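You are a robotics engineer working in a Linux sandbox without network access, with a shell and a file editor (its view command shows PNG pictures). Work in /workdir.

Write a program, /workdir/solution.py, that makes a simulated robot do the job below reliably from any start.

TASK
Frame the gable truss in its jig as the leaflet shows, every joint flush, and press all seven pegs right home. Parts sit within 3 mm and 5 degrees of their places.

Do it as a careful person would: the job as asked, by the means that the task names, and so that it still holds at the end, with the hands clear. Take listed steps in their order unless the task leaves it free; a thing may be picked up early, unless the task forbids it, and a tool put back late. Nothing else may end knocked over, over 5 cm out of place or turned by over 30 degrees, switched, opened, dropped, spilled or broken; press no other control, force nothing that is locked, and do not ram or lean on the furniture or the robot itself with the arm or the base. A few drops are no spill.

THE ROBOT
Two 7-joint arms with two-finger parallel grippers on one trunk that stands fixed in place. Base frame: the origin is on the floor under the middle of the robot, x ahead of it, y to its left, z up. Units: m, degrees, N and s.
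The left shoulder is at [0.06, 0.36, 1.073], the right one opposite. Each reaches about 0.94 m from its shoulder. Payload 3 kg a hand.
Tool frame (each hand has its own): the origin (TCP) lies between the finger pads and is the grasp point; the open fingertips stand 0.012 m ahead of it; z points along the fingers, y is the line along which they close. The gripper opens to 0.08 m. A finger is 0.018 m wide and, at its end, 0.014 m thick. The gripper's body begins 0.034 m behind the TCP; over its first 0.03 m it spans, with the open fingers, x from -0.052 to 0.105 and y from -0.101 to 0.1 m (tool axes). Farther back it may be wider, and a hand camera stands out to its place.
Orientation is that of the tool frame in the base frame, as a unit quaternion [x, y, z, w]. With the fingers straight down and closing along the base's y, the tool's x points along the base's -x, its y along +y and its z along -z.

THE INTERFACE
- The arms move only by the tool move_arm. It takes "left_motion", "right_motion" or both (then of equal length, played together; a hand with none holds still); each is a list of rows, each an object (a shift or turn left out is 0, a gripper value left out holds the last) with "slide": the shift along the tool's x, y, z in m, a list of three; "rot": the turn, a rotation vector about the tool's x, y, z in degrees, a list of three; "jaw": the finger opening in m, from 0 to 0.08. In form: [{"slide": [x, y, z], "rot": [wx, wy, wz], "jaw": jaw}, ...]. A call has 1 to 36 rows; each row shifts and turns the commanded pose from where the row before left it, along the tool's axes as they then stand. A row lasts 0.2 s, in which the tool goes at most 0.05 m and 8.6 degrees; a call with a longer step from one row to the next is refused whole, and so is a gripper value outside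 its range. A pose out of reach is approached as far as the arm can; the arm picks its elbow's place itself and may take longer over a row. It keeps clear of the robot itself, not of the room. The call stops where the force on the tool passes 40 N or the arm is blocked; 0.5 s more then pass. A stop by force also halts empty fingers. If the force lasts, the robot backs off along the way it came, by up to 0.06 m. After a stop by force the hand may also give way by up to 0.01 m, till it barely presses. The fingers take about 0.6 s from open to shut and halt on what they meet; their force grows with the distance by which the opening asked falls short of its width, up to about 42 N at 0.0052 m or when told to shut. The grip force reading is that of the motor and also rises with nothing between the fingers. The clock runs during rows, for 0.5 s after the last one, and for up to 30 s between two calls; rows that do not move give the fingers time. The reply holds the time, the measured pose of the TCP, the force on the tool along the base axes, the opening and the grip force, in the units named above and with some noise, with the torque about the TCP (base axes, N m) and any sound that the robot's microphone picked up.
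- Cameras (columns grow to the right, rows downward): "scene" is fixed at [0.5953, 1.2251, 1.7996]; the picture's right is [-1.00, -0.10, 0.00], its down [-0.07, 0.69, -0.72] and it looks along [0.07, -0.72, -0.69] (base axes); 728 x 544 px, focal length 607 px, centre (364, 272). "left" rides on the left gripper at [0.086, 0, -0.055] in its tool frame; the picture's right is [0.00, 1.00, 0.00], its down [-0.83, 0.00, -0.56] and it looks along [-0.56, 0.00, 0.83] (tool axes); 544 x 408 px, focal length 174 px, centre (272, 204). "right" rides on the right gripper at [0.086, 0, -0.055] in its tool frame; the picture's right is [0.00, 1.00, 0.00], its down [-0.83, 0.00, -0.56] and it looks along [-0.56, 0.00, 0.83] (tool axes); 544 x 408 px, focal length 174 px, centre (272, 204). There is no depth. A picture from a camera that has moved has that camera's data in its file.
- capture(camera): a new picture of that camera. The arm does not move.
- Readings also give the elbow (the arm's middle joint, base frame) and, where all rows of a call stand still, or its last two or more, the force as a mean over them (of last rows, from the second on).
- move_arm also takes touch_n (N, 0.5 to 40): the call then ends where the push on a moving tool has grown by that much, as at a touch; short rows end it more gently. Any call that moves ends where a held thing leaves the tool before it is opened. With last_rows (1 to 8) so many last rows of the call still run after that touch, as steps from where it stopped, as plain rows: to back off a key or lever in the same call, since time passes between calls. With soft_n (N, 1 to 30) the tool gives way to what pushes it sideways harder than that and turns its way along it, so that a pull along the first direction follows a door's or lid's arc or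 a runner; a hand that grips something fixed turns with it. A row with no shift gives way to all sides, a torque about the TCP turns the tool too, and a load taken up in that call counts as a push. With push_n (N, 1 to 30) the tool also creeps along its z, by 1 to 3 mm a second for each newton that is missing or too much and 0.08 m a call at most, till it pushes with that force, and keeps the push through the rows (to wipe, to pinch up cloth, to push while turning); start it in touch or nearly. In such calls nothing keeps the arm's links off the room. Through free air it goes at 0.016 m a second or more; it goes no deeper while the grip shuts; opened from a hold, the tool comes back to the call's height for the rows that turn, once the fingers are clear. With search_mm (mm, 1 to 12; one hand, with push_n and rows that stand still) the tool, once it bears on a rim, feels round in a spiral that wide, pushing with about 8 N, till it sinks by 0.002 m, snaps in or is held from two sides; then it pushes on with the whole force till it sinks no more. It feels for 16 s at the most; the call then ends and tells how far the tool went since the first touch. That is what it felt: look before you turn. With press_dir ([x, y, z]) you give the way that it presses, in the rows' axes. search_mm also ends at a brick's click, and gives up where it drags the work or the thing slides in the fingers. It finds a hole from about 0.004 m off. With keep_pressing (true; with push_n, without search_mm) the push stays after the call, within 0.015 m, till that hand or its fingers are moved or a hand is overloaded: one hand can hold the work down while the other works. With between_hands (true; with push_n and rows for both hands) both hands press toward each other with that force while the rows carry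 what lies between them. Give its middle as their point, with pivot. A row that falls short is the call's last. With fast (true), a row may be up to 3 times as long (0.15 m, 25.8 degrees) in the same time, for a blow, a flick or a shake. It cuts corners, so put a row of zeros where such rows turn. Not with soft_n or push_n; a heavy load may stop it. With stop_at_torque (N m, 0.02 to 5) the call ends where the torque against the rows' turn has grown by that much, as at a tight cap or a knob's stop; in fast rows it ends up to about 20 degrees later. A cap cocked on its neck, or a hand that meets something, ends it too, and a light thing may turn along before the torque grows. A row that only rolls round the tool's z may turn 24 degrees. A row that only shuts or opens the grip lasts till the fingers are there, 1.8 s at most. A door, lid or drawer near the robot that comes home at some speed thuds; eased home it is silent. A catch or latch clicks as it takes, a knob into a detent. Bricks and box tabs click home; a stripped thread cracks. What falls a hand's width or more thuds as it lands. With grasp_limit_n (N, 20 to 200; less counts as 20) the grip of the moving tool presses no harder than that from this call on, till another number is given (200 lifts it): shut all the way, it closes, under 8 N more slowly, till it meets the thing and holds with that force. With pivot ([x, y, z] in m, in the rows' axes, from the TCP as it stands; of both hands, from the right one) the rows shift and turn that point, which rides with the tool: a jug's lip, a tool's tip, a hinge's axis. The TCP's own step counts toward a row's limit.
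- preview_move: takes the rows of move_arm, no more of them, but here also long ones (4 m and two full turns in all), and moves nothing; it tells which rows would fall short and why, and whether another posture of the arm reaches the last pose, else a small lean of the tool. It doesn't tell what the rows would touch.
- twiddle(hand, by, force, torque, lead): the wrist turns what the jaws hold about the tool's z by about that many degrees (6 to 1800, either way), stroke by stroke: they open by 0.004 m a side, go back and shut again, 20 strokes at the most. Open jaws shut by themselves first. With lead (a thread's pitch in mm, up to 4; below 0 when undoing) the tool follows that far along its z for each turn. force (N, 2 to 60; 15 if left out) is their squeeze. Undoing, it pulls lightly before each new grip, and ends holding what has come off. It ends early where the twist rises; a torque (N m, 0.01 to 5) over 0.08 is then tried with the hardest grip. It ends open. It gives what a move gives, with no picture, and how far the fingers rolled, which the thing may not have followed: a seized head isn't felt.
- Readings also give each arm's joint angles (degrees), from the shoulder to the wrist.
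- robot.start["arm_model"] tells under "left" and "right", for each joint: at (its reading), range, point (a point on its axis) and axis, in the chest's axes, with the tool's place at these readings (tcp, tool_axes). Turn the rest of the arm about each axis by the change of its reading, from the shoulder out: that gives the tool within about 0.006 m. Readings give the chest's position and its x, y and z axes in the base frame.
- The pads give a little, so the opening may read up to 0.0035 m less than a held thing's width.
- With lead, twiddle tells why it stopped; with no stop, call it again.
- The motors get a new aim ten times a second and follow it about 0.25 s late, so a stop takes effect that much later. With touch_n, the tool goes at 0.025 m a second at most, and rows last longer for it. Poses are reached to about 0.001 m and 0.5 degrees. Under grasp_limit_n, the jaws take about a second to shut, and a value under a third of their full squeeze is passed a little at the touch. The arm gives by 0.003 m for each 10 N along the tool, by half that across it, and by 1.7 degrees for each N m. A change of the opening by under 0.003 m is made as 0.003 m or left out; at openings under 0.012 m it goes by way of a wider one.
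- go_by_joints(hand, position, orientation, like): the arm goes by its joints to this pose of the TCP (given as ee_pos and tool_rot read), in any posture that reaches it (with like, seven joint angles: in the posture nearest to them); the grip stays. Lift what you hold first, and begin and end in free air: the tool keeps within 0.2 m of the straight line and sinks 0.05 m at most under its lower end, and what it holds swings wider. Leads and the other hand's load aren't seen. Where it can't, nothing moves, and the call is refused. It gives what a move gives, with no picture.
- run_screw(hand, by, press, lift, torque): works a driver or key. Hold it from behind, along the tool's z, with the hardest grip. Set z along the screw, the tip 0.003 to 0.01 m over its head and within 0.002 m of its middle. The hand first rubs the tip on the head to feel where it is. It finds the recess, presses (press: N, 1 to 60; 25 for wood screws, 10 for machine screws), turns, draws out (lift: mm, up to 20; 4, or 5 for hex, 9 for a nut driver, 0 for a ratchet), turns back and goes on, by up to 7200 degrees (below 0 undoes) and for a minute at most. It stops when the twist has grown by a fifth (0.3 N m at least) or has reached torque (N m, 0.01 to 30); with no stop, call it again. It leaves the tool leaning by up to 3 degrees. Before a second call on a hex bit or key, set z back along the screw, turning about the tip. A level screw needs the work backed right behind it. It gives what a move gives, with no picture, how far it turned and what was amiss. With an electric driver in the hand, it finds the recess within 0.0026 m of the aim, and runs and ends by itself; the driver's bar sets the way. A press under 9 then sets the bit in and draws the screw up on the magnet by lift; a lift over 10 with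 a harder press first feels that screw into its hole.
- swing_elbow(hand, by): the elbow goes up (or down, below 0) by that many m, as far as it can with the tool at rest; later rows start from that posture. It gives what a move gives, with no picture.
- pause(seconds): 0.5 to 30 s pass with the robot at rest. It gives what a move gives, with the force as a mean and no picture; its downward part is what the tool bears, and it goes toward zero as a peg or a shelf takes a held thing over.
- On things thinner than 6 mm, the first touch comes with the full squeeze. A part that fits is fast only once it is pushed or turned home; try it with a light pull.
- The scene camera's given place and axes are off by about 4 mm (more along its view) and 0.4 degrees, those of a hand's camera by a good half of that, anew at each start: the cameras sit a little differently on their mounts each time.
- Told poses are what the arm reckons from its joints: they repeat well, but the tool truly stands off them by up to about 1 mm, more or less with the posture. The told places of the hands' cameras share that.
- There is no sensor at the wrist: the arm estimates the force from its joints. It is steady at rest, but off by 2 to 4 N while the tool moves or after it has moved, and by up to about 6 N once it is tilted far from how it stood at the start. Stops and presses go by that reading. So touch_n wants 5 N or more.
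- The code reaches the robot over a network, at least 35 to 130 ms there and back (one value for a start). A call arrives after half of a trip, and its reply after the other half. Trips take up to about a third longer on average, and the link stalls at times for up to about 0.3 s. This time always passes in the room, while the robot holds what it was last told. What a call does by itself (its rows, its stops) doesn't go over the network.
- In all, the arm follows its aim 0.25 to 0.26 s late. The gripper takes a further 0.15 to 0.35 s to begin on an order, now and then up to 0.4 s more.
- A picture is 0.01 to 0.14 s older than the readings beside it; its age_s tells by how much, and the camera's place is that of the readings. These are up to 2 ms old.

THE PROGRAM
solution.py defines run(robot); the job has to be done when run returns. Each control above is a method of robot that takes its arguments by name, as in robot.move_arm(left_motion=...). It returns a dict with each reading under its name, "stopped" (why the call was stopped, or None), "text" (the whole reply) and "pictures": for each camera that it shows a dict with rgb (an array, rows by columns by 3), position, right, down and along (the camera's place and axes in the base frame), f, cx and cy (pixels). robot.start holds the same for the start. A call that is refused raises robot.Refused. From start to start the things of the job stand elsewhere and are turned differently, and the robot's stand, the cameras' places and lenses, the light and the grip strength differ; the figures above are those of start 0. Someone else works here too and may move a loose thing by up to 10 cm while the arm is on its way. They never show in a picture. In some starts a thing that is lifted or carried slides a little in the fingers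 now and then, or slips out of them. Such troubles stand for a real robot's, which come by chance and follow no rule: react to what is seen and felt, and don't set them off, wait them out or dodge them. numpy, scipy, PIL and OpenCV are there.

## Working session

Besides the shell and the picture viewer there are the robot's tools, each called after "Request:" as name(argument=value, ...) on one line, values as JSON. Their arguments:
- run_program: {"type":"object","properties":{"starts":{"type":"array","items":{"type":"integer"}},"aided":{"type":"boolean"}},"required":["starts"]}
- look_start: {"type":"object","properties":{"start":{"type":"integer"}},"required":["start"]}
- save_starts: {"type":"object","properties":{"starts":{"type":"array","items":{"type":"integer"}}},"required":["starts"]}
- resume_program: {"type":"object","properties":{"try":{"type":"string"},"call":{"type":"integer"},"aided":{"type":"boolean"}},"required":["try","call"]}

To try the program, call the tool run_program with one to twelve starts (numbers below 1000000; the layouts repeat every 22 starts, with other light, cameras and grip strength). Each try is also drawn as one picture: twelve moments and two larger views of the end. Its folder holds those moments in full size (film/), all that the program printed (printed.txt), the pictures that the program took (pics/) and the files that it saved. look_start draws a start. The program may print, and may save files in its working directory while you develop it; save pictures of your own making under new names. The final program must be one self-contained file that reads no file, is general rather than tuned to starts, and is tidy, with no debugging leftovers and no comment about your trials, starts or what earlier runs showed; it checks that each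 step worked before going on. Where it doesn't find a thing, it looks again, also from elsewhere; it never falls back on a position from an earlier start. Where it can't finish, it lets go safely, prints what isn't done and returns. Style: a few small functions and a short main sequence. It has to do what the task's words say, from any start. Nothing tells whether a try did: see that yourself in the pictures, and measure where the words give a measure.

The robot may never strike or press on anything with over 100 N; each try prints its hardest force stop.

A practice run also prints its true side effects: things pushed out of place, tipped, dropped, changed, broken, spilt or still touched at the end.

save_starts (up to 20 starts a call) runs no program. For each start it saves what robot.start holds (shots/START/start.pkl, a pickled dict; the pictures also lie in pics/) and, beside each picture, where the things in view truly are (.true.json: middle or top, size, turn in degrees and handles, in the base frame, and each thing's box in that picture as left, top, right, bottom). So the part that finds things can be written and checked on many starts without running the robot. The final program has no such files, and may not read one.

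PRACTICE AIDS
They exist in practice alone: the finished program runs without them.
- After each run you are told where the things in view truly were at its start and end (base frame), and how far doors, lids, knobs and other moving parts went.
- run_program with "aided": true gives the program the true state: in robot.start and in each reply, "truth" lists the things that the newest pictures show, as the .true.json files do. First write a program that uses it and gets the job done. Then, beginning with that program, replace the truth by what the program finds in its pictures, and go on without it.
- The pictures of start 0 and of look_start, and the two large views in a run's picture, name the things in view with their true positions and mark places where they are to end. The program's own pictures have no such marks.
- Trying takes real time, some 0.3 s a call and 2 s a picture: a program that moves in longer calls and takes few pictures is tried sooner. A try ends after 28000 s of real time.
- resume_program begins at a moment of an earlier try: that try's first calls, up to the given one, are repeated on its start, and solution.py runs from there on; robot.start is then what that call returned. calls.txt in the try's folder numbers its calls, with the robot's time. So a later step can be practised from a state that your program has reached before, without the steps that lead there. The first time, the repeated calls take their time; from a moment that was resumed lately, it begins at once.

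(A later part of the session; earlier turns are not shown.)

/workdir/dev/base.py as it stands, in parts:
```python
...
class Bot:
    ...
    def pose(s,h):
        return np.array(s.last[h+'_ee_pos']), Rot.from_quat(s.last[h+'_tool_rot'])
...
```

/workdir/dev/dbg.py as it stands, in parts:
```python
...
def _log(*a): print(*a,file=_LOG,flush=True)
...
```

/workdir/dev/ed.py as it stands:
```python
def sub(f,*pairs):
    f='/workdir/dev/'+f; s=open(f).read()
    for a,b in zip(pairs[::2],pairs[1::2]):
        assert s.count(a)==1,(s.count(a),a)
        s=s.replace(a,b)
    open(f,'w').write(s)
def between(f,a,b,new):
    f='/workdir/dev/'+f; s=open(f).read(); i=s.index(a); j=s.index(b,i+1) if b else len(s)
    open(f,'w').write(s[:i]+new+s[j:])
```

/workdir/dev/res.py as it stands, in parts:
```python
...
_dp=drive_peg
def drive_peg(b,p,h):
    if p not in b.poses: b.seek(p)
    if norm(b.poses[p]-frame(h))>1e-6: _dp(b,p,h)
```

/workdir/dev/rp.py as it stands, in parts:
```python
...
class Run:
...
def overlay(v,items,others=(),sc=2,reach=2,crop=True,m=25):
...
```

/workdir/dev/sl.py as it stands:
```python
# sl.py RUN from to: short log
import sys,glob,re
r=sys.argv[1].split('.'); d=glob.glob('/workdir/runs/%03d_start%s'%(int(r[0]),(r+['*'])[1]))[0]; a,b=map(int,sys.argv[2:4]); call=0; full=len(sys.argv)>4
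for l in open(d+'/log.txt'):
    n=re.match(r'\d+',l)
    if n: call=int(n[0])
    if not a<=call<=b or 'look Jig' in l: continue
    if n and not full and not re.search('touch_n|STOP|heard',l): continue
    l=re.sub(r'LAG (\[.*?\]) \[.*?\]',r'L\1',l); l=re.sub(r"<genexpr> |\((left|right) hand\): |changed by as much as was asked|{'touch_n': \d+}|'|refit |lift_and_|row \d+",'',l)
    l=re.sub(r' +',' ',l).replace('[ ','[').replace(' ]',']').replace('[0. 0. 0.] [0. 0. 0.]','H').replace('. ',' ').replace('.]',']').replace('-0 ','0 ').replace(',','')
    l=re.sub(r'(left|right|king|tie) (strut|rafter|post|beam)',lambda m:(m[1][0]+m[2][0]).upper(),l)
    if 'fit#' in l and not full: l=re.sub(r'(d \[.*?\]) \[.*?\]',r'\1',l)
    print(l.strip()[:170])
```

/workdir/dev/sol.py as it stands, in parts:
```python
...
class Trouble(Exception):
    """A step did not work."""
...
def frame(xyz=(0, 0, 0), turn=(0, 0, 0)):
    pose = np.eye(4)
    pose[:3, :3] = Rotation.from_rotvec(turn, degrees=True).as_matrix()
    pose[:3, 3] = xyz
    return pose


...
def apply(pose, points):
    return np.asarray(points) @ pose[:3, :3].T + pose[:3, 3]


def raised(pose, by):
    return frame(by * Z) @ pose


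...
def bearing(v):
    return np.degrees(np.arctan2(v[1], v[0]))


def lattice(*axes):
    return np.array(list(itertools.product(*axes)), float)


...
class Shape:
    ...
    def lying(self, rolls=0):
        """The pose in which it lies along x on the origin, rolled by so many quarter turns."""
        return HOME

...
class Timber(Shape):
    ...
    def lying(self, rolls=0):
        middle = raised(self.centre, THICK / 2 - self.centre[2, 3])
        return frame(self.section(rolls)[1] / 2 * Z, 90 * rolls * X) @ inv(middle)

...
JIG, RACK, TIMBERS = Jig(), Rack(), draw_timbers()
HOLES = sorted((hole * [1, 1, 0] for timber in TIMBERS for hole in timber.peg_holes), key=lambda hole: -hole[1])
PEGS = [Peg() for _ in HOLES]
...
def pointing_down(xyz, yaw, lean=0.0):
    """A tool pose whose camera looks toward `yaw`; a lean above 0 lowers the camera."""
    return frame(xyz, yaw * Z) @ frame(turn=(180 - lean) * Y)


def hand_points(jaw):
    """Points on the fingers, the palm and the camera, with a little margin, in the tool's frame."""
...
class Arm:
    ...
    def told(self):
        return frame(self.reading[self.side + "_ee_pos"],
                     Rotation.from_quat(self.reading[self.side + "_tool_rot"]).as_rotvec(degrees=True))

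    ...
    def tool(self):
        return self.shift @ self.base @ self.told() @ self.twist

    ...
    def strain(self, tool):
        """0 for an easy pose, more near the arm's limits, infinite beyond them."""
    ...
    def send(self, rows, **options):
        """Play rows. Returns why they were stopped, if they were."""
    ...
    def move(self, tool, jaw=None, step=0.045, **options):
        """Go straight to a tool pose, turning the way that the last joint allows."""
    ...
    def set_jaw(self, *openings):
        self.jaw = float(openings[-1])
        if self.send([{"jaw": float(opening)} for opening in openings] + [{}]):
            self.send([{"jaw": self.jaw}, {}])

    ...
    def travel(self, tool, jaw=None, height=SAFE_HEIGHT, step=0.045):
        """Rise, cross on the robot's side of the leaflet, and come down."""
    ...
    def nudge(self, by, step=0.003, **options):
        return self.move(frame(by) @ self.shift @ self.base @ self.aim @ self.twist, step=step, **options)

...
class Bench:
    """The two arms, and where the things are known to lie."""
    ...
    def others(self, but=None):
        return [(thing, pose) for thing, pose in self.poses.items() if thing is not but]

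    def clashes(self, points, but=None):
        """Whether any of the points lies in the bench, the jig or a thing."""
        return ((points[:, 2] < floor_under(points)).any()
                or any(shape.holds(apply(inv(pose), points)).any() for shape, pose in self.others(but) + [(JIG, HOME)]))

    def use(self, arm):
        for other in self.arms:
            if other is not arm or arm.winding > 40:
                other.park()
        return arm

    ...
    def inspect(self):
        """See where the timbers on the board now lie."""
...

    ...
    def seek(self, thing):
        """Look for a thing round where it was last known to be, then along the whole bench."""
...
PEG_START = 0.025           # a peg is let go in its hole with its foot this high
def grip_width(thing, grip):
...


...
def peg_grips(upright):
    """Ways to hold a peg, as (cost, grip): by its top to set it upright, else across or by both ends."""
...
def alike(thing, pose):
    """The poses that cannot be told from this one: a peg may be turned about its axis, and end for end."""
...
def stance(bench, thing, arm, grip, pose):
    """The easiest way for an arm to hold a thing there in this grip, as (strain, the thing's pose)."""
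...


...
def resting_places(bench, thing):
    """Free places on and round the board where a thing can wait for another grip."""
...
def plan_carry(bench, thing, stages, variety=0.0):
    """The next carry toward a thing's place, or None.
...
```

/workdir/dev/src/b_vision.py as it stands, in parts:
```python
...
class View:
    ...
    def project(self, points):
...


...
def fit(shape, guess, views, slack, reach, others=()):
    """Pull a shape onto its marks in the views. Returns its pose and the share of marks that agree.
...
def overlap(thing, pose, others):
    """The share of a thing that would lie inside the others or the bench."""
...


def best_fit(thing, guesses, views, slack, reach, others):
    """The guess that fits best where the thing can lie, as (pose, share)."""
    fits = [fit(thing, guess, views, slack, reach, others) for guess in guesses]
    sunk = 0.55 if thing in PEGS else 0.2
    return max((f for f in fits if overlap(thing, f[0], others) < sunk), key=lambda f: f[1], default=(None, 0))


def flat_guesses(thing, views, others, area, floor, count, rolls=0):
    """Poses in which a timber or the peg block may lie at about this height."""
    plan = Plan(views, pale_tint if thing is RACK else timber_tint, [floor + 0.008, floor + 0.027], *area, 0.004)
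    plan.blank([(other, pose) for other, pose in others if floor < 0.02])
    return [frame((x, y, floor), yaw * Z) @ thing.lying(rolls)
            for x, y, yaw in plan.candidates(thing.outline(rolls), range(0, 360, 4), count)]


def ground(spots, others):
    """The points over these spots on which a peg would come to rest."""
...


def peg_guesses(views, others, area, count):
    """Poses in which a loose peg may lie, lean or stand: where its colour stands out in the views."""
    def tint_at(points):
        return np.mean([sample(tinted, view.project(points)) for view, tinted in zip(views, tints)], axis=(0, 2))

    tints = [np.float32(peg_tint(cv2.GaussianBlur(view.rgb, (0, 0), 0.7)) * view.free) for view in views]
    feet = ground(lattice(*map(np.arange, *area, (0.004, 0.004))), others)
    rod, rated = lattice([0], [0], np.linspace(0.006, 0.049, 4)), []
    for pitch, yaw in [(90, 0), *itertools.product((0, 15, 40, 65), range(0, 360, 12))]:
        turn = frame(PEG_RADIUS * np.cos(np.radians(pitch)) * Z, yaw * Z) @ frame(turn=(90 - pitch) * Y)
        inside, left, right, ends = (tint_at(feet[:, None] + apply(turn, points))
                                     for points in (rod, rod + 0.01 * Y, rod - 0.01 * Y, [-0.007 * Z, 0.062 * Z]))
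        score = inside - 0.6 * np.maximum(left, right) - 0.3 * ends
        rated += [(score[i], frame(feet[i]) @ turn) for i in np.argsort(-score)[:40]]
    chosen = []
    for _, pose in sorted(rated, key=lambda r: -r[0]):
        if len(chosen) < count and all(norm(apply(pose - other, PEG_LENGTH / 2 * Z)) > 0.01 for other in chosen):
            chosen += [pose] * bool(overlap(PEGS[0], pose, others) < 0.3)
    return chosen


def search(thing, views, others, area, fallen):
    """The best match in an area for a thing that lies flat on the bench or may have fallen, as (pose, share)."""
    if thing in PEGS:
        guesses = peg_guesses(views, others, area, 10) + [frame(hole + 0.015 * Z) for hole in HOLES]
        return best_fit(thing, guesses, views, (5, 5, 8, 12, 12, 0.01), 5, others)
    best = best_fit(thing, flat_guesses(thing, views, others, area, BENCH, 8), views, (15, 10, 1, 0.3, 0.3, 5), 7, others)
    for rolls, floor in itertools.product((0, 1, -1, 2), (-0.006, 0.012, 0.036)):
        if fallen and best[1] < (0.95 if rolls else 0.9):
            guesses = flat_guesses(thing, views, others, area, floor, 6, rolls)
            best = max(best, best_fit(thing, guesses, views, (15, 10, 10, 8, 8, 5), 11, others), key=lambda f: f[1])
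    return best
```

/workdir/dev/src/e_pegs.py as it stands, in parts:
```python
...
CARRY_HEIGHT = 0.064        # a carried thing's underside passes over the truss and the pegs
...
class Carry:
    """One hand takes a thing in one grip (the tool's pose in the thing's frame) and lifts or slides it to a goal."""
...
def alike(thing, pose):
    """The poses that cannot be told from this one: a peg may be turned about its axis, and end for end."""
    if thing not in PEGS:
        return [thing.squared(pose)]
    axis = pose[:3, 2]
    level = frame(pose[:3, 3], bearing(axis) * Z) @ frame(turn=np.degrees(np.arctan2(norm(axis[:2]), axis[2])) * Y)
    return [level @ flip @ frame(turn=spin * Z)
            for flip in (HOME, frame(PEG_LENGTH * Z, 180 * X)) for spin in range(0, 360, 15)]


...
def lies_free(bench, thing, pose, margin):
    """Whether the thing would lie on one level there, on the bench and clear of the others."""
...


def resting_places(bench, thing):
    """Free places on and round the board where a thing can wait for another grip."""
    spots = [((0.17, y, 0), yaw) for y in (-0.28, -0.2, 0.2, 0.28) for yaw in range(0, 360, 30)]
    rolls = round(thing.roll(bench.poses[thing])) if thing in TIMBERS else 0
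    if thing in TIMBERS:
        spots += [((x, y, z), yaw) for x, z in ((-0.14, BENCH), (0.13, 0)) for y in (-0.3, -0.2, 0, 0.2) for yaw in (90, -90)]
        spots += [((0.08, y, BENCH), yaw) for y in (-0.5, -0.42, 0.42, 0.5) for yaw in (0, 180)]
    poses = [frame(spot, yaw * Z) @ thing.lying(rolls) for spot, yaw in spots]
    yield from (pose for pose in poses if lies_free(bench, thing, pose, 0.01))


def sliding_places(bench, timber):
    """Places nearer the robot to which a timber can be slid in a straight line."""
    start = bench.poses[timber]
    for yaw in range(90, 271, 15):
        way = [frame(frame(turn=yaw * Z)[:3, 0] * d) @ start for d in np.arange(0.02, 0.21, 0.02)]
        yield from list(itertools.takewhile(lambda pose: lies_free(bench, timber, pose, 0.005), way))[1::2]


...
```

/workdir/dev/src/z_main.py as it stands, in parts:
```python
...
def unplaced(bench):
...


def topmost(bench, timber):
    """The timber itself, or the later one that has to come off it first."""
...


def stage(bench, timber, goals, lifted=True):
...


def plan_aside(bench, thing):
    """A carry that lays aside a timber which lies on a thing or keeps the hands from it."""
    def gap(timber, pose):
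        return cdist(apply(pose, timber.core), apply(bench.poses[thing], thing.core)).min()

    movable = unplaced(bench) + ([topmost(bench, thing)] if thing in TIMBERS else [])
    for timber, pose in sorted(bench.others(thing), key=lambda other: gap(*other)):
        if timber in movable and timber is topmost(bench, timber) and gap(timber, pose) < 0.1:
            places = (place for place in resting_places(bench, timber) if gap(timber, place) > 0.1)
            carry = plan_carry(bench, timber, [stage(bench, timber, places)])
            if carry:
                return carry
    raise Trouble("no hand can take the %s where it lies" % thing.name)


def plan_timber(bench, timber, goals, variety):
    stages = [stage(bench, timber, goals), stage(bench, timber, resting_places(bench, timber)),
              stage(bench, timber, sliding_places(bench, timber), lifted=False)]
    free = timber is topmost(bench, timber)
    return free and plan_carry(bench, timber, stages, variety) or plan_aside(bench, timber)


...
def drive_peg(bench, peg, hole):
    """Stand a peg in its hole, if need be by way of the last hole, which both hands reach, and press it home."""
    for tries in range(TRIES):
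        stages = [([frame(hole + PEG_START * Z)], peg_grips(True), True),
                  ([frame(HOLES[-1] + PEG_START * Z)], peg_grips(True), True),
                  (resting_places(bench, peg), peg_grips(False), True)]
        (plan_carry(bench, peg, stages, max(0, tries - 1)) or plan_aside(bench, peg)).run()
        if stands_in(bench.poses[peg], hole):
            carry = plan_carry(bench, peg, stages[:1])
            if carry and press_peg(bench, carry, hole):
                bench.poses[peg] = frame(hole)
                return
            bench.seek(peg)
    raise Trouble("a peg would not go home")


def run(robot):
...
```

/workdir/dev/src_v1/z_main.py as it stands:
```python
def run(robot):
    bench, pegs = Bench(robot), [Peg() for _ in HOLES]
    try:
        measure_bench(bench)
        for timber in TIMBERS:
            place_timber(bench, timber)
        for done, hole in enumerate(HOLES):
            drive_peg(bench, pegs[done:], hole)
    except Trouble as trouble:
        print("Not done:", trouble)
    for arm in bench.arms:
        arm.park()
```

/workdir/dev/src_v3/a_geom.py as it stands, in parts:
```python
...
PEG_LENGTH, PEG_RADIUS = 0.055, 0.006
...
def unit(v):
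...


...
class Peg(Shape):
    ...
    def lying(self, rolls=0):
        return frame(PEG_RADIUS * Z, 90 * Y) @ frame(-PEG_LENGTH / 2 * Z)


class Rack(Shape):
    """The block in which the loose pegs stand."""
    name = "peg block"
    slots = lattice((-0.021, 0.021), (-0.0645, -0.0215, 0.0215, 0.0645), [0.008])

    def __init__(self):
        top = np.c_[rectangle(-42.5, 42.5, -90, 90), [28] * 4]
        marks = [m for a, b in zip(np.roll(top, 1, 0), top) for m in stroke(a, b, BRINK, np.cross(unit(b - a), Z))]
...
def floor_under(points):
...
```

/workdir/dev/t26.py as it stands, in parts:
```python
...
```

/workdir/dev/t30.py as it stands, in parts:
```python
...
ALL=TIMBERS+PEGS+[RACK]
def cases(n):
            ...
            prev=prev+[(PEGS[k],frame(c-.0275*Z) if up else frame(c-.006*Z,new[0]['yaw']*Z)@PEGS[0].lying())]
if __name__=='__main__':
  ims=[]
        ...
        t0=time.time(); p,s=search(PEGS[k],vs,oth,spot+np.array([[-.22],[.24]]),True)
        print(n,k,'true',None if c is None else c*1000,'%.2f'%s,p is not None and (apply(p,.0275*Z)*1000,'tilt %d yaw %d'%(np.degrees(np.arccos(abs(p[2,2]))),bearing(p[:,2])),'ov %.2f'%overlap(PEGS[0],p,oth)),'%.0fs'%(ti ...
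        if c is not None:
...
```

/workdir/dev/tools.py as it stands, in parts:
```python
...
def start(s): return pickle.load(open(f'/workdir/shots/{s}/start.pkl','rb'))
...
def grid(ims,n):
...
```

```bash
cd /workdir/dev; cat > t32.py <<'P'
from t30 import *
ims=[]
for n in sys.argv[1:]:
    prev=[]
    for r,k,spot,vs,oth,c in cases(n):
        oth=oth[:len(oth)-k]+prev
        t0=time.time(); G=peg_guesses(vs,oth,spot+np.array([[-.22],[.24]]),30); t1=time.time()
        F=[fit(PEGS[0],g,vs,(5,5,8,12,12,.01),7,oth) for g in G]; F1=F
        F=[fit(PEGS[0],g,vs,(5,5,8,12,12,.01),5,oth) for g,_ in F]
        d=[norm(apply(p,.0275*Z)-c) for p,s in F]; ov=[overlap(PEGS[0],p,oth) for p,s in F]
        o=sorted(range(len(G)),key=lambda i:-F[i][1]); T=[i for i in o if d[i]<.008]; W=[i for i in o if d[i]>.02 and ov[i]<.3]
        prev.append((PEGS[k],F[T[0]][0]))
        print(n,k,'true',[(i,round(F1[i][1]*100),round(F[i][1]*100),round(d[i]*1000),round(ov[i]*100)) for i in T][:2],'false',[(i,round(F[i][1]*100),round(ov[i]*100)) for i in W][:2],'%.0f+%.0fs'%(t1-t0,time.time()-t1))
        for i in (T[0],W[0]):
          for v in vs:
            p=F[i][0]; q=np.int32(v.project(apply(p,.0275*Z))); im=overlay(v,[(PEGS[0],p)],oth,2,crop=False); im=cv2.copyMakeBorder(im,400,400,400,400,0)
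            q=np.clip(q,-100,[600,460]); ims.append(im[400+2*q[1]-55:400+2*q[1]+55,400+2*q[0]-55:400+2*q[0]+55])
cv2.imwrite('/tmp/o.png',grid(ims,16))
P
python3 t32.py 25 26
```

```text
25 0 true [(1, 92, 92, 1, 0)] false [(0, 61, 0), (4, 59, 17)] 5+3s
25 1 true [(1, 90, 90, 1, 0), (5, 80, 81, 4, 0)] false [(15, 72, 8), (6, 56, 0)] 5+3s
25 2 true [(0, 92, 92, 1, 0), (1, 95, 91, 1, 0)] false [(14, 61, 17), (25, 55, 0)] 5+3s
25 3 true [(0, 80, 80, 3, 0), (1, 73, 73, 3, 0)] false [(11, 56, 25), (19, 39, 4)] 6+3s
25 4 true [(0, 73, 74, 5, 0), (2, 47, 53, 6, 0)] false [(13, 58, 17), (10, 46, 4)] 6+3s
25 5 true [(0, 90, 91, 3, 0), (3, 71, 90, 3, 0)] false [(16, 86, 29), (7, 43, 0)] 6+3s
25 6 true [(0, 93, 93, 2, 0), (1, 91, 93, 2, 0)] false [(11, 55, 25), (15, 50, 0)] 6+3s
26 0 true [(1, 79, 76, 5, 0), (0, 77, 76, 6, 0)] false [(19, 74, 17), (3, 58, 0)] 5+3s
26 1 true [(2, 93, 93, 3, 0)] false [(16, 69, 25), (8, 69, 17)] 5+3s
26 2 true [(6, 94, 94, 3, 0)] false [(11, 67, 29), (1, 55, 0)] 5+3s
26 3 true [(6, 62, 91, 4, 8), (0, 89, 88, 4, 0)] false [(21, 86, 17), (19, 54, 25)] 5+3s
26 4 true [(4, 57, 57, 3, 0)] false [(12, 45, 17), (21, 39, 8)] 5+3s
26 5 true [(0, 71, 71, 6, 0), (1, 71, 71, 6, 0)] false [(24, 55, 0), (2, 45, 0)] 6+3s
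26 6 true [(0, 92, 91, 4, 0), (2, 67, 68, 8, 0)] false [(19, 97, 25), (15, 54, 25)] 6+3s
```

View /tmp/o.png

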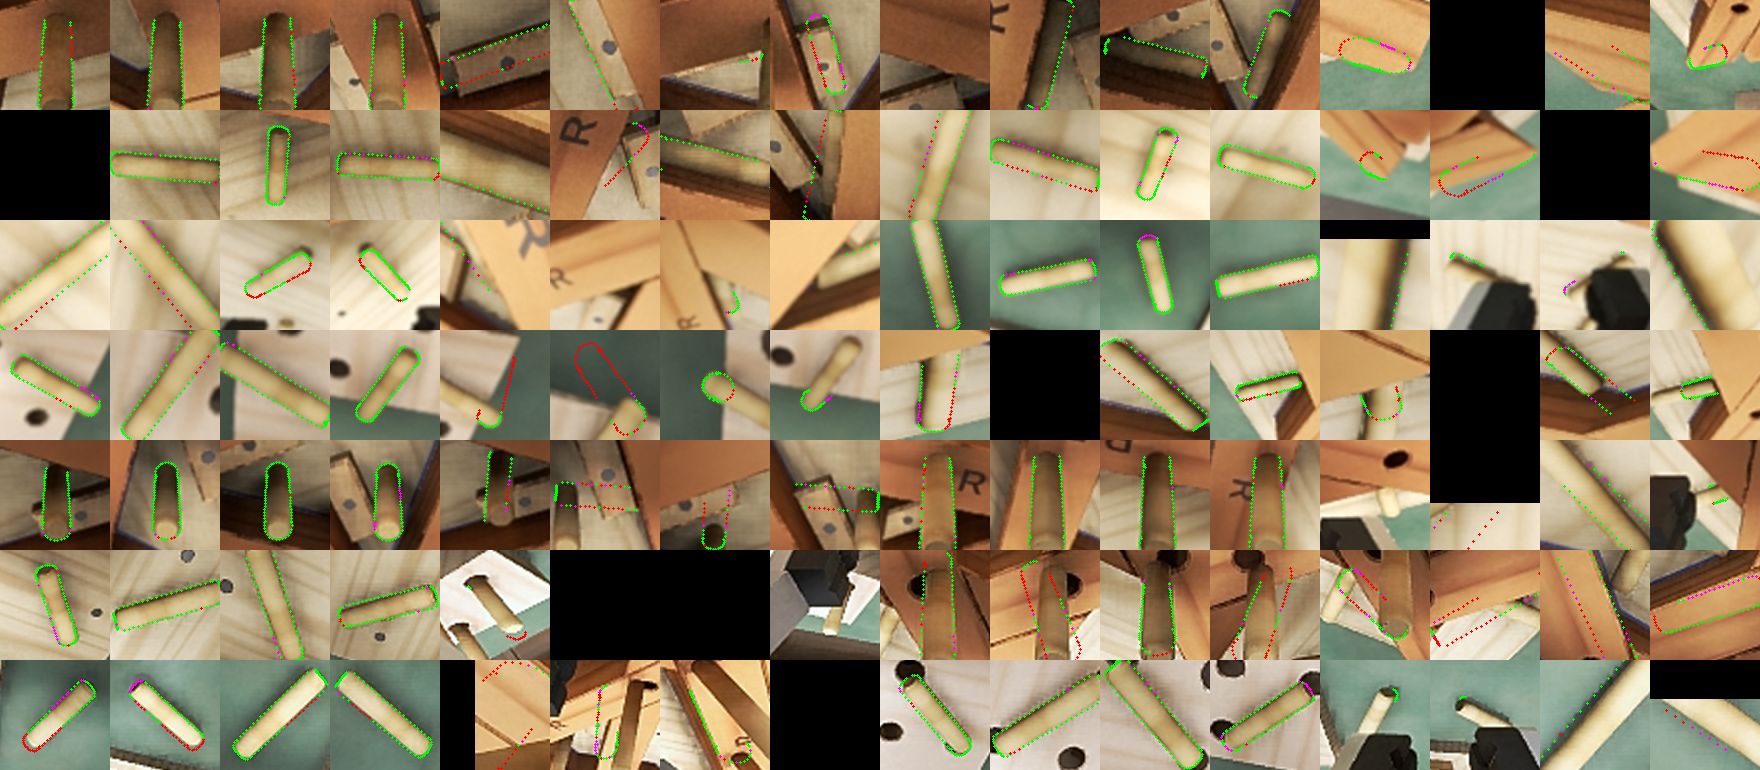

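```bash
cd /workdir/dev; python3 - <<'P'
from ed import *
f='src/b_vision.py'
sub(f,'''- 0.3 * ends
''','''- 0.3 * ends - 0.15 * (0 < pitch < 90)
''')
between(f,'def best_fit','def flat_guesses','''def best_fit(thing, guesses, views, slack, reach, others):
    """The guess that fits best where the thing can lie, as (pose, share)."""
    def possible(pose):
        in_hole = thing in PEGS and abs(pose[2, 2]) > 0.97
        return overlap(thing, raised(pose, 0.035 * in_hole), others) < 0.15

    fits = [fit(thing, guess, views, slack, reach, others) for guess in guesses]
    return max((f for f in fits if possible(f[0])), key=lambda f: f[1], default=(None, 0))


''')
sub(f,'''        guesses = peg_guesses(views, others, area, 10) + [frame(hole + 0.015 * Z) for hole in HOLES]
        return best_fit(thing, guesses, views, (5, 5, 8, 12, 12, 0.01), 5, others)''','''        guesses = peg_guesses(views, others, area, 14) + [frame(hole + 0.015 * Z) for hole in HOLES]
        guesses += [pose @ frame(slot) for other, pose in others if other is RACK for slot in RACK.slots]
        return best_fit(thing, guesses, views, (5, 5, 8, 12, 12, 0.01), 7, others)''')
sub('t30.py','''    for r,k,spot,vs,oth,c in cases(n):
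        t0''','''    prev=[]
    for r,k,spot,vs,oth,c in cases(n):
        oth=oth[:len(oth)-k]+prev
        t0''','''        print(n,k,'true',None''','''        prev.append((PEGS[k],p))
        print(n,k,'true',None''')
P
./build.sh; python3 t30.py 25 26; python3 t26.py 22.8 22.13 22.17 22.20
```

```text
25 0 true [  6.4 -81.   65. ] 0.92 (array([  6.4, -80.4,  64.3]), 'tilt 0 yaw -48', 'ov 0.00') 7s
25 1 true [  52.3 -149.9    4.9] 0.90 (array([  51.7, -149.5,    5.7]), 'tilt 89 yaw -126', 'ov 0.00') 7s
25 2 true [ 138.2 -201.1    4.9] 0.92 (array([ 137.9, -201.2,    5.5]), 'tilt 89 yaw -27', 'ov 0.00') 7s
25 3 true [ 167.  -265.2    4.8] 0.80 (array([ 165.6, -263.7,    6.4]), 'tilt 87 yaw 7', 'ov 0.00') 7s
25 4 true [  94.9 -291.     4.6] 0.73 (array([  94.4, -290.9,    9.6]), 'tilt 79 yaw -21', 'ov 0.00') 7s
25 5 true [  39.7 -413.9   -7.7] 0.90 (array([  39. , -413.7,   -4.8]), 'tilt 86 yaw -150', 'ov 0.00') 7s
25 6 true [  35.2 -590.9   19.9] 0.93 (array([  35.6, -590.7,   21.4]), 'tilt 89 yaw -117', 'ov 0.00') 8s
26 0 true [ -58.8 -263.     2.6] 0.79 (array([ -57.2, -261.8,    6.5]), 'tilt 87 yaw 6', 'ov 0.00') 7s
26 1 true [  52.6 -124.3   23.5] 0.93 (array([  53.5, -124.4,   26.6]), 'tilt 0 yaw 112', 'ov 0.00') 8s
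26 2 true [  75.6 -170.4   62.4] 0.94 (array([  77.1, -170.6,   64.8]), 'tilt 0 yaw -21', 'ov 0.00') 8s
26 3 true [  96.  -319.4    2.2] 0.89 (array([  98. , -320. ,    5.4]), 'tilt 89 yaw 41', 'ov 0.00') 8s
26 4 true [   8.3 -263.2   62.4] 0.93 (array([   9.4, -262.9,   64.9]), 'tilt 0 yaw 116', 'ov 0.00') 8s
26 5 true [ -34.3 -409.    -9.6] 0.71 (array([ -32.4, -408.2,   -3.8]), 'tilt 87 yaw -26', 'ov 0.00') 8s
26 6 true [  69.4 -551.4   18. ] 0.92 (array([  71.1, -550.9,   21.7]), 'tilt 88 yaw 42', 'ov 0.00') 8s
[[ 0.63  0.67  0.92  0.95  1.  ]
 [-0.64 -0.34 -0.03  0.1   0.57]
 [12.25 13.34 13.89 14.42 27.9 ]]
[[ 0.58  0.72  0.52  0.52  0.59  0.64  0.55  0.52  0.64  0.52]
 [-0.94 -0.98 -0.14 -0.21 -0.97 -0.99 -0.04 -0.35 -0.73 -0.76]]
```

```bash
cd /workdir/dev; python3 - <<'P'
from ed import *
sub('src/a_geom.py','''        return frame(PEG_RADIUS * Z, 90 * Y) @ frame(-PEG_LENGTH / 2 * Z)
''','''        return frame(PEG_RADIUS * Z, 90 * Y) @ frame(-PEG_LENGTH / 2 * Z)

    def squared(self, pose):
        """One that is seen nearly flat on the board or the bench lies exactly so."""
        middle, axis = apply(pose, PEG_LENGTH / 2 * Z), pose[:3, 2]
        rest = np.r_[middle[:2], floor_under(middle) + PEG_RADIUS]
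        if middle[2] > rest[2] + 0.005:
            return pose
        return frame(rest, np.degrees(axis[2]) * unit(np.cross(Z, axis))) @ frame(-middle) @ pose
''')
sub('src/e_pegs.py','''    if thing not in PEGS:
        return [thing.squared(pose)]
''','''    pose = thing.squared(pose)
    if thing not in PEGS:
        return [pose]
''')
P
cat > ex8.py <<'P'
# forced drops of pegs part of the way
_ll=Carry.lift_and_lower; _dropped=set(); _rng=np.random.default_rng(SEED)
def _drop(s):
    if s.thing in WHO and s.thing not in _dropped:
        _dropped.add(s.thing); arm=s.arm; tool=s.goal@s.grip
        hang = tool[2, 3] - apply(s.goal, np.vstack(s.thing.prisms))[:, 2].min()
        arm.move(raised(arm.tool,CARRY_HEIGHT+hang-arm.tool[2,3]),step=.008)
        u=_rng.random()*1.1; t=(arm.tool if u<.4 else tool).copy(); t[:3,3]=arm.tool[:3,3]+min(u,1)*(tool-arm.tool)[:3,3]*[1,1,0]
        arm.move(t,step=.025); d=inv(t)[:3,:3]@unit((tool-t)[:3,3]*[1,1,0])*.006
        rows=[{'slide':d.tolist(),'jaw':min(.08,s.width+.012)}]*4+[{}]
        arm.send(rows); arm.aim=arm.told(); arm.jaw=.03; arm.nudge(.02*Z); arm.set_jaw(0); _log('>> DROP',s.thing.name,round(u,2))
        return False
    return _ll(s)
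Carry.lift_and_lower=_drop
P
echo "SEED=1; WHO=PEGS" > cfg.py; python3 mkres.py 22.15 185; ./build.sh dbg.py res.py cfg.py ex8.py; cat st.py
```

```text
/workdir/runs/022_start15 185
# st.py RUN... : one line a run: carries with their descents
import sys,glob,re
for a in sys.argv[1:]:
  r=a.split('.')
  for d in sorted(glob.glob('/workdir/runs/%03d_start%s'%(int(r[0]),(r+['*'])[1])),key=lambda d:int(d.split('start')[1])):
    out=''
    for l in open(d+'/log.txt'):
        m=re.match(r">> plan_carry \('([a-z ]+)', '(.)",l); n=re.match(r'\d+',l)
        if n: call=n[0]
        if m: out+=' '+''.join(w[0] for w in m[1].split()).upper()+m[2]+('S' if 'False' in l else '')
        elif l.startswith('>> plan_carry'): out+=' NOPLAN'
        elif re.search(r"w(12|1[01]|3[1278]|5[67])\.\d .*touch_n': 10",l): out+='.'
        elif re.search(r' (rub|wiggle) ',l): out+='~'
        elif 'left the tool' in l: out+='(LOST@%s)'%call
        elif l.startswith(('>> best_fit','>> search')) and int(call)>40: out+='(seek%s@%s)'%(re.search(r'\], ([\d.]+),',l)[1],call)
        elif 'refit' in l and float(re.search(r'\] ([\d.]+) d',l)[1])<=.55: out+='(miss#%s)'%re.search(r'#(\d+)',l)[1]
        elif l.startswith('>> press_peg'): out+='!' if 'False' not in l else '(NOTHOME)'
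        elif l.startswith('>> tip_over'): out+=' TIP'
        if 'thud' in l: out+='(thud)'
        if 'limit' in l or 'blocked' in l: out+='(FORCE@%s)'%call
    print(d.split('/')[-1],call,out)
```

Request:
resume_program(try="022_start15", call=185)

```text
start 15: the program ran to its end; ended at 480 s after 29 calls; force stops 0; side effects: none; picture: runs/027_start15/film.png
truly, at the start (base frame, m): tie beam middle [0.511, 0.262, 0.759], turned -90.0 degrees; king post middle [0.708, 0.828, 0.759], turned -141.0 degrees; left strut middle [0.495, 0.819, 0.759], turned 110.0 degrees; right strut middle [0.503, -0.333, 0.759], turned -90.0 degrees; left rafter middle [0.78, 0.659, 0.759], turned -2.0 degrees; right rafter middle [0.797, -0.214, 0.759], turned 2.0 degrees; oak peg middle [0.572, -0.283, 0.775], turned -97.0 degrees; oak peg middle [0.614, -0.289, 0.775], turned -97.0 degrees; oak peg middle [0.657, -0.294, 0.775], turned -97.0 degrees; oak peg middle [0.699, -0.3, 0.775], turned -97.0 degrees; oak peg middle [0.566, -0.325, 0.775], turned -97.0 degrees; oak peg middle [0.609, -0.331, 0.775], turned -97.0 degrees; oak peg middle [0.651, -0.336, 0.775], turned -97.0 degrees; peg block middle [0.633, -0.312, 0.754], turned -97.0 degrees
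truly, at the end (base frame, m): tie beam middle [0.644, 0.249, 0.771], turned -90.0 degrees; king post middle [0.731, 0.25, 0.771], turned 0.0 degrees; left strut middle [0.729, 0.308, 0.771], turned -127.0 degrees; right strut middle [0.729, 0.191, 0.771], turned -53.0 degrees; left rafter middle [0.716, 0.413, 0.771], turned -53.0 degrees; right rafter middle [0.717, 0.087, 0.771], turned -127.0 degrees; oak peg middle [0.572, -0.283, 0.775], turned -97.0 degrees; oak peg middle [0.614, -0.289, 0.775], turned -97.0 degrees; oak peg middle [0.657, -0.294, 0.775], turned -97.0 degrees; oak peg middle [0.699, -0.3, 0.775], turned -97.0 degrees; oak peg middle [0.612, 0.188, 0.758], turned -174.0 degrees; oak peg middle [0.609, -0.331, 0.775], turned -97.0 degrees; oak peg middle [0.651, -0.336, 0.775], turned -97.0 degrees; peg block middle [0.633, -0.312, 0.754], turned -97.0 degrees
Stopped: no hand can take the peg where it lies. Not in place: 7 of the pegs.
real s 78
```

```bash
cd /workdir/dev; python3 sl.py 27 0 2000 | grep -E ">>" | cut -c1-140; cat /workdir/runs/027*/printed.txt | tail -5
```

```text
>> frame_truss [1 0 0.9 0 0.7 0 0.6 0 1.1 0 0.8 0]
>> plan_carry (peg left [0 0 0] lean 24 y+1 [0 260 25] [0 0 -75] True)
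>> DROP peg 0.56
>> search (peg [205 208 210 212] 0.85 [-33.9 -39 4.4] [-74.01 66.95 73.14])
>> plan_carry None
Stopped: no hand can take the peg where it lies. Not in place: 7 of the pegs.
real s 78
```

```bash
cd /workdir/dev; cat > t33.py <<'P'
from t30 import *
import os,types
def mkb(r,oth):
    s=pickle.load(open('/workdir/shots/%s/start.pkl'%r.dir.split('start')[-1],'rb')); b=Bench(types.SimpleNamespace(start=s))
    for a,(base,m,w) in zip(b.arms,r.arms): a.base=base
    b.poses=dict(oth); return b
def load():
    if not os.path.exists('/tmp/pc.pkl'):
        out=[]
        for n in ('25','26'):
            prev=[]
            for r,k,spot,vs,oth,c in cases(n):
                oth=oth[:len(oth)-k]; p,s=search(PEGS[k],vs,oth+prev,spot+np.array([[-.22],[.24]]),True); prev.append((PEGS[k],p))
                out.append((n,k,{ALL.index(t):q for t,q in oth+prev[-1:]}))
        r=Run('27'); out.append(('27',0,r.snap[max(r.snap)][1]))
        pickle.dump(out,open('/tmp/pc.pkl','wb'))
    for n,k,S in pickle.load(open('/tmp/pc.pkl','rb')): yield n,k,mkb(Run(n),[(ALL[i],p) for i,p in S.items()]),PEGS[k]
def plan(b,peg,hole):
    return plan_carry(b,peg,[([frame(hole + PEG_START * Z)], peg_grips(True), True),([frame(HOLES[-1] + PEG_START * Z)], peg_grips(True), True),(resting_places(b, peg), peg_grips(False), True)])
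if __name__=='__main__':
  for n,k,b,peg in load():
    t0=time.time(); c=plan(b,peg,HOLES[k])
    print(n,k,apply(b.poses[peg],.0275*Z)*1000,c and (c.arm.side,c.goal[:3,3]*1000,'up' if c.goal[2,2]>.9 else 'flat',(b.poses[peg]@c.grip)[:3,2]),'%.0fs'%(time.time()-t0))
P
python3 t33.py
```

```text
25 0 [  6.4 -80.4  64.3] ('left', array([  0., 260.,  25.]), 'up', array([-0.,  0., -1.])) 0s
25 1 [  51.7 -149.5    5.7] None 3s
25 2 [ 137.9 -201.2    6. ] ('left', array([156.2, 303.8,   6. ]), 'flat', array([-0.,  0., -1.])) 3s
25 3 [ 165.6 -263.7    6. ] ('left', array([ 0.,  0., 25.]), 'up', array([ 0.7,  0.1, -0.7])) 0s
25 4 [  94.4 -290.9    6. ] ('left', array([156.2, 303.8,   6. ]), 'flat', array([-0.,  0., -1.])) 3s
25 5 [  39.  -413.7   -6. ] ('left', array([156.2, 303.8,   6. ]), 'flat', array([ 0.3,  0.2, -0.9])) 3s
25 6 [  35.6 -590.7   21.4] ('right', array([   0., -260.,   25.]), 'up', array([-0.4, -0.7, -0.6])) 0s
26 0 [ -57.2 -261.8    6. ] ('left', array([  0., 260.,  25.]), 'up', array([ 0.8,  0.1, -0.6])) 3s
26 1 [  53.5 -124.4   26.6] ('left', array([118.1, 102.5,  25. ]), 'up', array([ 0., -0., -1.])) 0s
26 2 [  77.1 -170.6   64.8] ('left', array([184.1,  14.5,  25. ]), 'up', array([-0.,  0., -1.])) 0s
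26 3 [  98.  -320.     5.4] None 4s
26 4 [   9.4 -262.9   64.9] ('left', array([184.1, -14.5,  25. ]), 'up', array([ 0., -0., -1.])) 0s
26 5 [ -32.4 -408.2   -6. ] ('right', array([ 193.8, -293.8,    6. ]), 'flat', array([-0.3,  0.2, -0.9])) 3s
26 6 [  71.1 -550.9   21.7] ('right', array([ 193.8, -293.8,    6. ]), 'flat', array([-0.3, -0.2, -0.9])) 4s
27 0 [-31.6 -61.4   4.6] None 3s
```

```bash
cd /workdir/dev; cat > t34.py <<'P'
from t33 import *
for n,k,b,peg in load():
    if (n,k)!=('26',3): continue
    print(b.poses[peg]*1000, peg.squared(b.poses[peg])*1000)
    for a in b.arms:
        print(a.side,[round(stance(b,peg,a,g,b.poses[peg])[0],1) for c,g in peg_grips(False)])
        for h in (HOLES[k],HOLES[-1]): print([round(stance(b,peg,a,g,frame(h+PEG_START*Z))[0],1) for c,g in peg_grips(True)[-2:]])
        print([(tuple(np.int32(apply(p,.0275*Z)[:2]*1000).tolist()),round(bearing(p[:,2])),round(s,1)) for p in resting_places(b,peg) for s in [min(stance(b,peg,a,g,p)[0] for c,g in peg_grips(True)[-2:])] if s<9])
P
python3 t34.py | sed 's/np.float64//g'
```

```text
[[   9.2 -658.4  752.6   77.4]
 [   9.1  752.6  658.4 -338.1]
 [-999.9    0.8   12.9    5. ]
 [   0.     0.     0.  1000. ]] [[   -0.5  -658.4   752.6    77.4]
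 [    0.6   752.6   658.4  -338.1]
 [-1000.      0.8     0.      6. ]
 [    0.      0.      0.   1000. ]]
left [inf, inf, inf, inf, inf, inf, inf, inf, inf, inf, inf, inf, inf, inf, inf, inf, inf, inf]
[(0.3), (0.4)]
[(0.3), (0.6)]
[((170, -280), 0, (5.0)), ((170, -280), 30, (2.4)), ((170, -280), 180, (5.0)), ((170, -280), -150, (2.4)), ((170, 280), 60, (2.3)), ((170, 280), 90, (0.3)), ((170, 280), 120, (0.3)), ((170, 280), 150, (5.4)), ((170, 280), -120, (2.3)), ((170, 280), -90, (0.3)), ((170, 280), -60, (0.3)), ((170, 280), -30, (5.4))]
right [(0.1), inf, inf, (0.1), inf, inf, (0.1), inf, inf, (0.1), inf, inf, (0.1), inf, inf, (0.2), (0.2), (0.2)]
[(0.2), (0.2)]
[(0.3), (0.3)]
[((170, -280), 0, (6.9)), ((170, -280), 90, (1.9)), ((170, -280), 150, (0.3)), ((170, -280), 180, (6.9)), ((170, -280), -90, (1.9)), ((170, -280), -30, (0.3))]
```

```bash
cd /workdir/dev; python3 - <<'P'
from ed import *
between('src/e_pegs.py','def resting_places','def sliding_places','''def resting_places(bench, thing):
    """Free places on and round the board where a thing can wait for another grip."""
    spots, rolls = [lattice([0.17], (-0.28, -0.2, 0.2, 0.28), range(0, 360, 30))], 0
    if thing in PEGS:
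        spots += [lattice((-0.14, 0.05), (-0.42, -0.33, -0.15, 0.15, 0.33), range(0, 180, 30))]
    else:
        spots += [lattice((-0.14, 0.13), (-0.3, -0.2, 0, 0.2), (90, -90)), lattice([0.08], (-0.5, -0.42, 0.42, 0.5), (0, 180))]
        rolls = round(thing.roll(bench.poses[thing]))
    poses = [frame((*spot[:2], floor_under(spot)), spot[2] * Z) @ thing.lying(rolls) for spot in np.vstack(spots)]
    yield from (pose for pose in poses if lies_free(bench, thing, pose, 0.01))


''')
f='src/z_main.py'
sub(f,'''def drive_peg(''','''def rake_out(bench, peg):
    """Draw a peg that no grip can reach toward more room, with the shut fingertips on its back."""
    def room(way):
        moved = apply(frame(way) @ pose, peg.core)
        return sum(not bench.clashes(np.vstack(moved + gap * compass[:, None]), peg) for gap in np.arange(0, 0.03, 0.002))

    pose = bench.poses[peg]
    compass = np.array([frame(turn=yaw * Z)[:3, 0] for yaw in range(0, 360, 30)])
    across = unit(np.cross(Z, pose[:3, 2]))
    slide, roll = max(itertools.product(np.outer((0, -0.015, 0.015, -0.03, 0.03), np.cross(Z, across)),
                                        np.outer((-0.012, 0.012, -0.006, 0.006, 0), across)),
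                      key=lambda parts: room(sum(parts)) - 10 * sum(parts)[0])
    start = apply(pose, PEG_LENGTH / 2 * Z) + (PEG_RADIUS + 0.012) * Z - roll / 2
    tools = [pointing_down(start + d * across, yaw) for d in (0, -0.005, 0.005, -0.01, 0.01) for yaw in range(0, 360, 15)]
    for tool, arm in itertools.product(tools, bench.arms):
        swept = np.vstack([apply(tool, hand_points(0)) + t * (slide + 2 * roll) for t in (0, 0.5, 1)])
        if arm.strain(tool) < 2 and not bench.clashes(swept, peg):
            bench.use(arm).travel(raised(tool, 0.045), 0)
            arm.move(raised(tool, -0.003), step=0.003, touch_n=6)
            arm.nudge(slide + 2 * roll, touch_n=15)
            arm.move(raised(arm.tool, 0.06), step=0.008)
            return bench.seek(peg)
    raise Trouble("no hand can take a peg where it lies")


def drive_peg(''','''        (plan_carry(bench, peg, stages, max(0, tries - 1)) or plan_aside(bench, peg)).run()
''','''        carry = plan_carry(bench, peg, stages, max(0, tries - 1))
        if carry:
            carry.run()
        else:
            rake_out(bench, peg)
''')
between(f,'def plan_aside','def plan_timber','''def plan_aside(bench, wanted):
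    """A carry that lays aside a timber which lies on the wanted one or keeps the hands from it."""
    def gap(thing, pose):
        return cdist(apply(pose, thing.core), apply(bench.poses[wanted], wanted.core)).min()

    movable = unplaced(bench) + [topmost(bench, wanted)]
    for timber, pose in sorted(bench.others(wanted), key=lambda other: gap(*other)):
        if timber in movable and timber is topmost(bench, timber) and gap(timber, pose) < 0.1:
            places = (place for place in resting_places(bench, timber) if gap(timber, place) > 0.1)
            carry = plan_carry(bench, timber, [stage(bench, timber, places)])
            if carry:
                return carry
    raise Trouble("no hand can take the %s where it lies" % wanted.name)


''')
P
python3 mkres.py 27 212; ./build.sh dbg.py res.py cfg.py ex8.py; python3 t33.py | grep -E "None|flat"; echo "SEED=2; WHO=PEGS[1:]" > cfg.py;  ./build.sh dbg.py res.py cfg.py ex8.py
```

```text
/workdir/runs/027_start15 212
25 1 [  51.7 -149.5    5.7] None 5s
25 2 [ 137.9 -201.2    6. ] ('left', array([-163.8, -136.2,   -6. ]), 'flat', array([-0.,  0., -1.])) 4s
25 4 [  94.4 -290.9    6. ] ('right', array([-163.8, -136.2,   -6. ]), 'flat', array([-0.,  0., -1.])) 4s
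25 5 [  39.  -413.7   -6. ] ('right', array([-140. , -392.5,   -6. ]), 'flat', array([-0., -0., -1.])) 5s
26 3 [  98. -320.    6.] ('right', array([-163.8, -433.7,   -6. ]), 'flat', array([ 0.,  0., -1.])) 5s
26 5 [ -32.4 -408.2   -6. ] ('right', array([-167.5, -420. ,   -6. ]), 'flat', array([-0.3,  0.2, -0.9])) 5s
26 6 [  71.1 -550.9   21.7] ('right', array([-163.8, -433.7,   -6. ]), 'flat', array([-0., -0., -1.])) 5s
27 0 [-31.6 -61.4   4.6] None 5s
```

Request:
resume_program(try="027_start15", call=212)

```text
start 15: the program ran to its end; ended at 535 s after 18 calls; force stops 0; side effects: none; picture: runs/028_start15/film.png
truly, at the start (base frame, m): tie beam middle [0.511, 0.262, 0.759], turned -90.0 degrees; king post middle [0.708, 0.828, 0.759], turned -141.0 degrees; left strut middle [0.495, 0.819, 0.759], turned 110.0 degrees; right strut middle [0.503, -0.333, 0.759], turned -90.0 degrees; left rafter middle [0.78, 0.659, 0.759], turned -2.0 degrees; right rafter middle [0.797, -0.214, 0.759], turned 2.0 degrees; oak peg middle [0.572, -0.283, 0.775], turned -97.0 degrees; oak peg middle [0.614, -0.289, 0.775], turned -97.0 degrees; oak peg middle [0.657, -0.294, 0.775], turned -97.0 degrees; oak peg middle [0.699, -0.3, 0.775], turned -97.0 degrees; oak peg middle [0.566, -0.325, 0.775], turned -97.0 degrees; oak peg middle [0.609, -0.331, 0.775], turned -97.0 degrees; oak peg middle [0.651, -0.336, 0.775], turned -97.0 degrees; peg block middle [0.633, -0.312, 0.754], turned -97.0 degrees
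truly, at the end (base frame, m): tie beam middle [0.644, 0.249, 0.771], turned -90.0 degrees; king post middle [0.731, 0.25, 0.771], turned 0.0 degrees; left strut middle [0.729, 0.308, 0.771], turned -127.0 degrees; right strut middle [0.729, 0.191, 0.771], turned -53.0 degrees; left rafter middle [0.716, 0.413, 0.771], turned -53.0 degrees; right rafter middle [0.717, 0.087, 0.771], turned -127.0 degrees; oak peg middle [0.572, -0.283, 0.775], turned -97.0 degrees; oak peg middle [0.614, -0.289, 0.775], turned -97.0 degrees; oak peg middle [0.657, -0.294, 0.775], turned -97.0 degrees; oak peg middle [0.699, -0.3, 0.775], turned -97.0 degrees; oak peg middle [0.612, 0.188, 0.758], turned -174.0 degrees; oak peg middle [0.609, -0.331, 0.775], turned -97.0 degrees; oak peg middle [0.651, -0.336, 0.775], turned -97.0 degrees; peg block middle [0.633, -0.312, 0.754], turned -97.0 degrees
Stopped: no hand can take a peg where it lies. Not in place: 7 of the pegs.
real s 74
```

```bash
cd /workdir/dev; python3 sl.py 28 0 2000 | grep -E ">>|rake" | cut -c1-140; cat /workdir/runs/028*/printed.txt | tail -5
```

```text
>> frame_truss [1 0 0.9 0 0.7 0 0.6 0 1.1 0 0.8 0]
>> plan_carry None
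215 l rake_out [-30.2 -61.4 23.9] w0.0 F [-0.5 -1.4 -0.6] STOP
216 l rake_out [-54.6 -63.5 24.1] w0.0 F [0.3 -1.2 -0.2]
>> search (peg [221 224 226 228] 0.87 [-30 -83.6 7.3] [61.2 68.92 -66.17])
>> plan_carry None
Stopped: no hand can take a peg where it lies. Not in place: 7 of the pegs.
real s 74
```

```bash
cd /workdir/dev; cat > t34.py <<'P'
from t33 import *
import inspect
r=Run('28'); b=mkb(r,[(ALL[i],p) for i,p in r.snap[max(r.snap)][1].items()]); peg=PEGS[0]
src=inspect.getsource(rake_out).replace('    start =','    print(slide*1000,roll*1000,room(slide+roll),room(0*X),apply(pose,[0*Z,.055*Z])*1000)\n    start =').replace('bench.use(arm)','return print("ok",arm.side,tool[:3,3]*1000,bearing(tool[:,0])) #')
exec(src)
for b,peg in [(b,peg)]+[(b,peg) for n,k,b,peg in load() if (n,k) in (('25',1),('27',0))]:
    try: rake_out(b,peg)
    except Trouble: print('no')
P
python3 t34.py
```

```text
[-3.5 29.8  0. ] [-11.9  -1.4   0. ] 0 0 [[-35.9 -34.1   3.4]
 [-29.5 -88.6   7.7]]
no
[17.7 24.2 -0. ] [-4.8  3.5 -0. ] 4 1 [[  67.9 -127.3    6. ]
 [  35.5 -171.7    5.5]]
no
[ 0. -0.  0.] [-11.9  -1.2   0. ] 5 5 [[-28.9 -88.8   5. ]
 [-34.4 -34.    4.3]]
ok left [-30.6 -61.3  22.6] 180.0
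```

```bash
cd /workdir/dev; python3 - <<'P'
from ed import *
between('src/z_main.py','def rake_out','def drive_peg','''def rake_strokes(bench, peg):
    """Where shut fingertips can be put on a lying peg and drawn, best first: toward where a grip has most room."""
    def room(points, way):
        return cdist((points + way)[:, :2], walls[walls[:, 2] > middle[2], :2]).min(initial=0.015)

    pose = alike(peg, bench.poses[peg])[0]
    middle, across = apply(pose, PEG_LENGTH / 2 * Z), pose[:3, 1]
    spine = apply(pose, np.linspace(0.005 * Z, 0.05 * Z, 9))
    walls = ground(middle[:2] + lattice(*[np.arange(-0.1, 0.1, 0.002)] * 2), bench.others(peg))
    fingers = [apply(pose @ grip, np.outer((1, -1), Y) * (grip_width(peg, grip) / 2 + 0.01)) for _, grip in peg_grips(False)]
    ways = lattice((0, -0.012, 0.012, -0.024, 0.024), (0, -0.003, 0.003, -0.01, 0.01)) @ [np.cross(Z, across), across]
    for way in sorted(ways[1:], key=lambda way: 0.1 * way[0] - max(room(pair, way) for pair in fingers)):
        roll = way @ across * across
        for shift, yaw in itertools.product((-roll / 2, 0.005 * across, -0.005 * across), range(0, 360, 90)):
            if room(spine, way) > 0.004 and norm(shift + roll) < 0.009:
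                yield pointing_down(middle + shift + (PEG_RADIUS + 0.014) * Z, bearing(across) + yaw), way + roll


def rake_out(bench, peg):
    """Roll or drag a peg out of a corner in which no grip has room."""
    for (tool, way), arm in itertools.product(rake_strokes(bench, peg), bench.arms):
        swept = np.vstack([apply(tool, hand_points(0)) + share * way for share in (0, 0.5, 1)])
        if arm.strain(tool) < 2 and not bench.clashes(swept, peg):
            bench.use(arm).travel(raised(tool, 0.045), 0)
            arm.move(raised(tool, -0.006), step=0.003, touch_n=6)
            arm.nudge(-0.002 * Z)
            arm.nudge(way, step=0.002)
            arm.move(raised(arm.tool, 0.06), step=0.008)
            return bench.seek(peg)
    raise Trouble("no hand can take a peg where it lies")


''')
P
./build.sh; cat > t34.py <<'P'
from t33 import *
import inspect
r=Run('28'); b=mkb(r,[(ALL[i],p) for i,p in r.snap[max(r.snap)][1].items()]); peg=PEGS[0]
src=inspect.getsource(rake_out).replace('bench.use(arm)','return print("ok",arm.side,tool[:3,3]*1000,bearing(tool[:,0]),way*1000) #')
exec(src)
for b,peg in [(b,peg)]+[(b,peg) for n,k,b,peg in load() if (n,k) in (('25',1),('27',0))]:
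    try: rake_out(b,peg)
    except Trouble: print('no')
P
python3 t34.py; ./build.sh dbg.py res.py cfg.py ex8.py
```

```text
ok left [-31.2 -61.2  26. ] -173.24076809849066 [-6.  -0.7  0. ]
ok left [  47.7 -146.6   26. ] 143.86851298773976 [7.1 9.7 0. ]
ok left [-36.6 -61.9  26. ] 5.735975888492016 [-6.  -0.6  0. ]
```

Request:
resume_program(try="027_start15", call=212)

```text
start 15: the program ran to its end; ended at 1900 s after 577 calls; force stops 2, the hardest at 40 N; side effects: none; picture: runs/029_start15/film.png
truly, at the start (base frame, m): tie beam middle [0.511, 0.262, 0.759], turned -90.0 degrees; king post middle [0.708, 0.828, 0.759], turned -141.0 degrees; left strut middle [0.495, 0.819, 0.759], turned 110.0 degrees; right strut middle [0.503, -0.333, 0.759], turned -90.0 degrees; left rafter middle [0.78, 0.659, 0.759], turned -2.0 degrees; right rafter middle [0.797, -0.214, 0.759], turned 2.0 degrees; oak peg middle [0.572, -0.283, 0.775], turned -97.0 degrees; oak peg middle [0.614, -0.289, 0.775], turned -97.0 degrees; oak peg middle [0.657, -0.294, 0.775], turned -97.0 degrees; oak peg middle [0.699, -0.3, 0.775], turned -97.0 degrees; oak peg middle [0.566, -0.325, 0.775], turned -97.0 degrees; oak peg middle [0.609, -0.331, 0.775], turned -97.0 degrees; oak peg middle [0.651, -0.336, 0.775], turned -97.0 degrees; peg block middle [0.633, -0.312, 0.754], turned -97.0 degrees
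truly, at the end (base frame, m): tie beam middle [0.644, 0.249, 0.771], turned -90.0 degrees; king post middle [0.731, 0.25, 0.771], turned 0.0 degrees; left strut middle [0.729, 0.308, 0.771], turned -127.0 degrees; right strut middle [0.729, 0.191, 0.771], turned -53.0 degrees; left rafter middle [0.717, 0.413, 0.771], turned -53.0 degrees; right rafter middle [0.718, 0.086, 0.771], turned -127.0 degrees; oak peg middle [0.644, 0.249, 0.78], turned -149.0 degrees; oak peg middle [0.763, 0.147, 0.78], turned -141.0 degrees; oak peg middle [0.645, -0.011, 0.78], turned 18.0 degrees; oak peg middle [0.828, 0.235, 0.78], turned 129.0 degrees; peg block middle [0.619, -0.302, 0.754], turned -97.0 degrees
real s 1671
```

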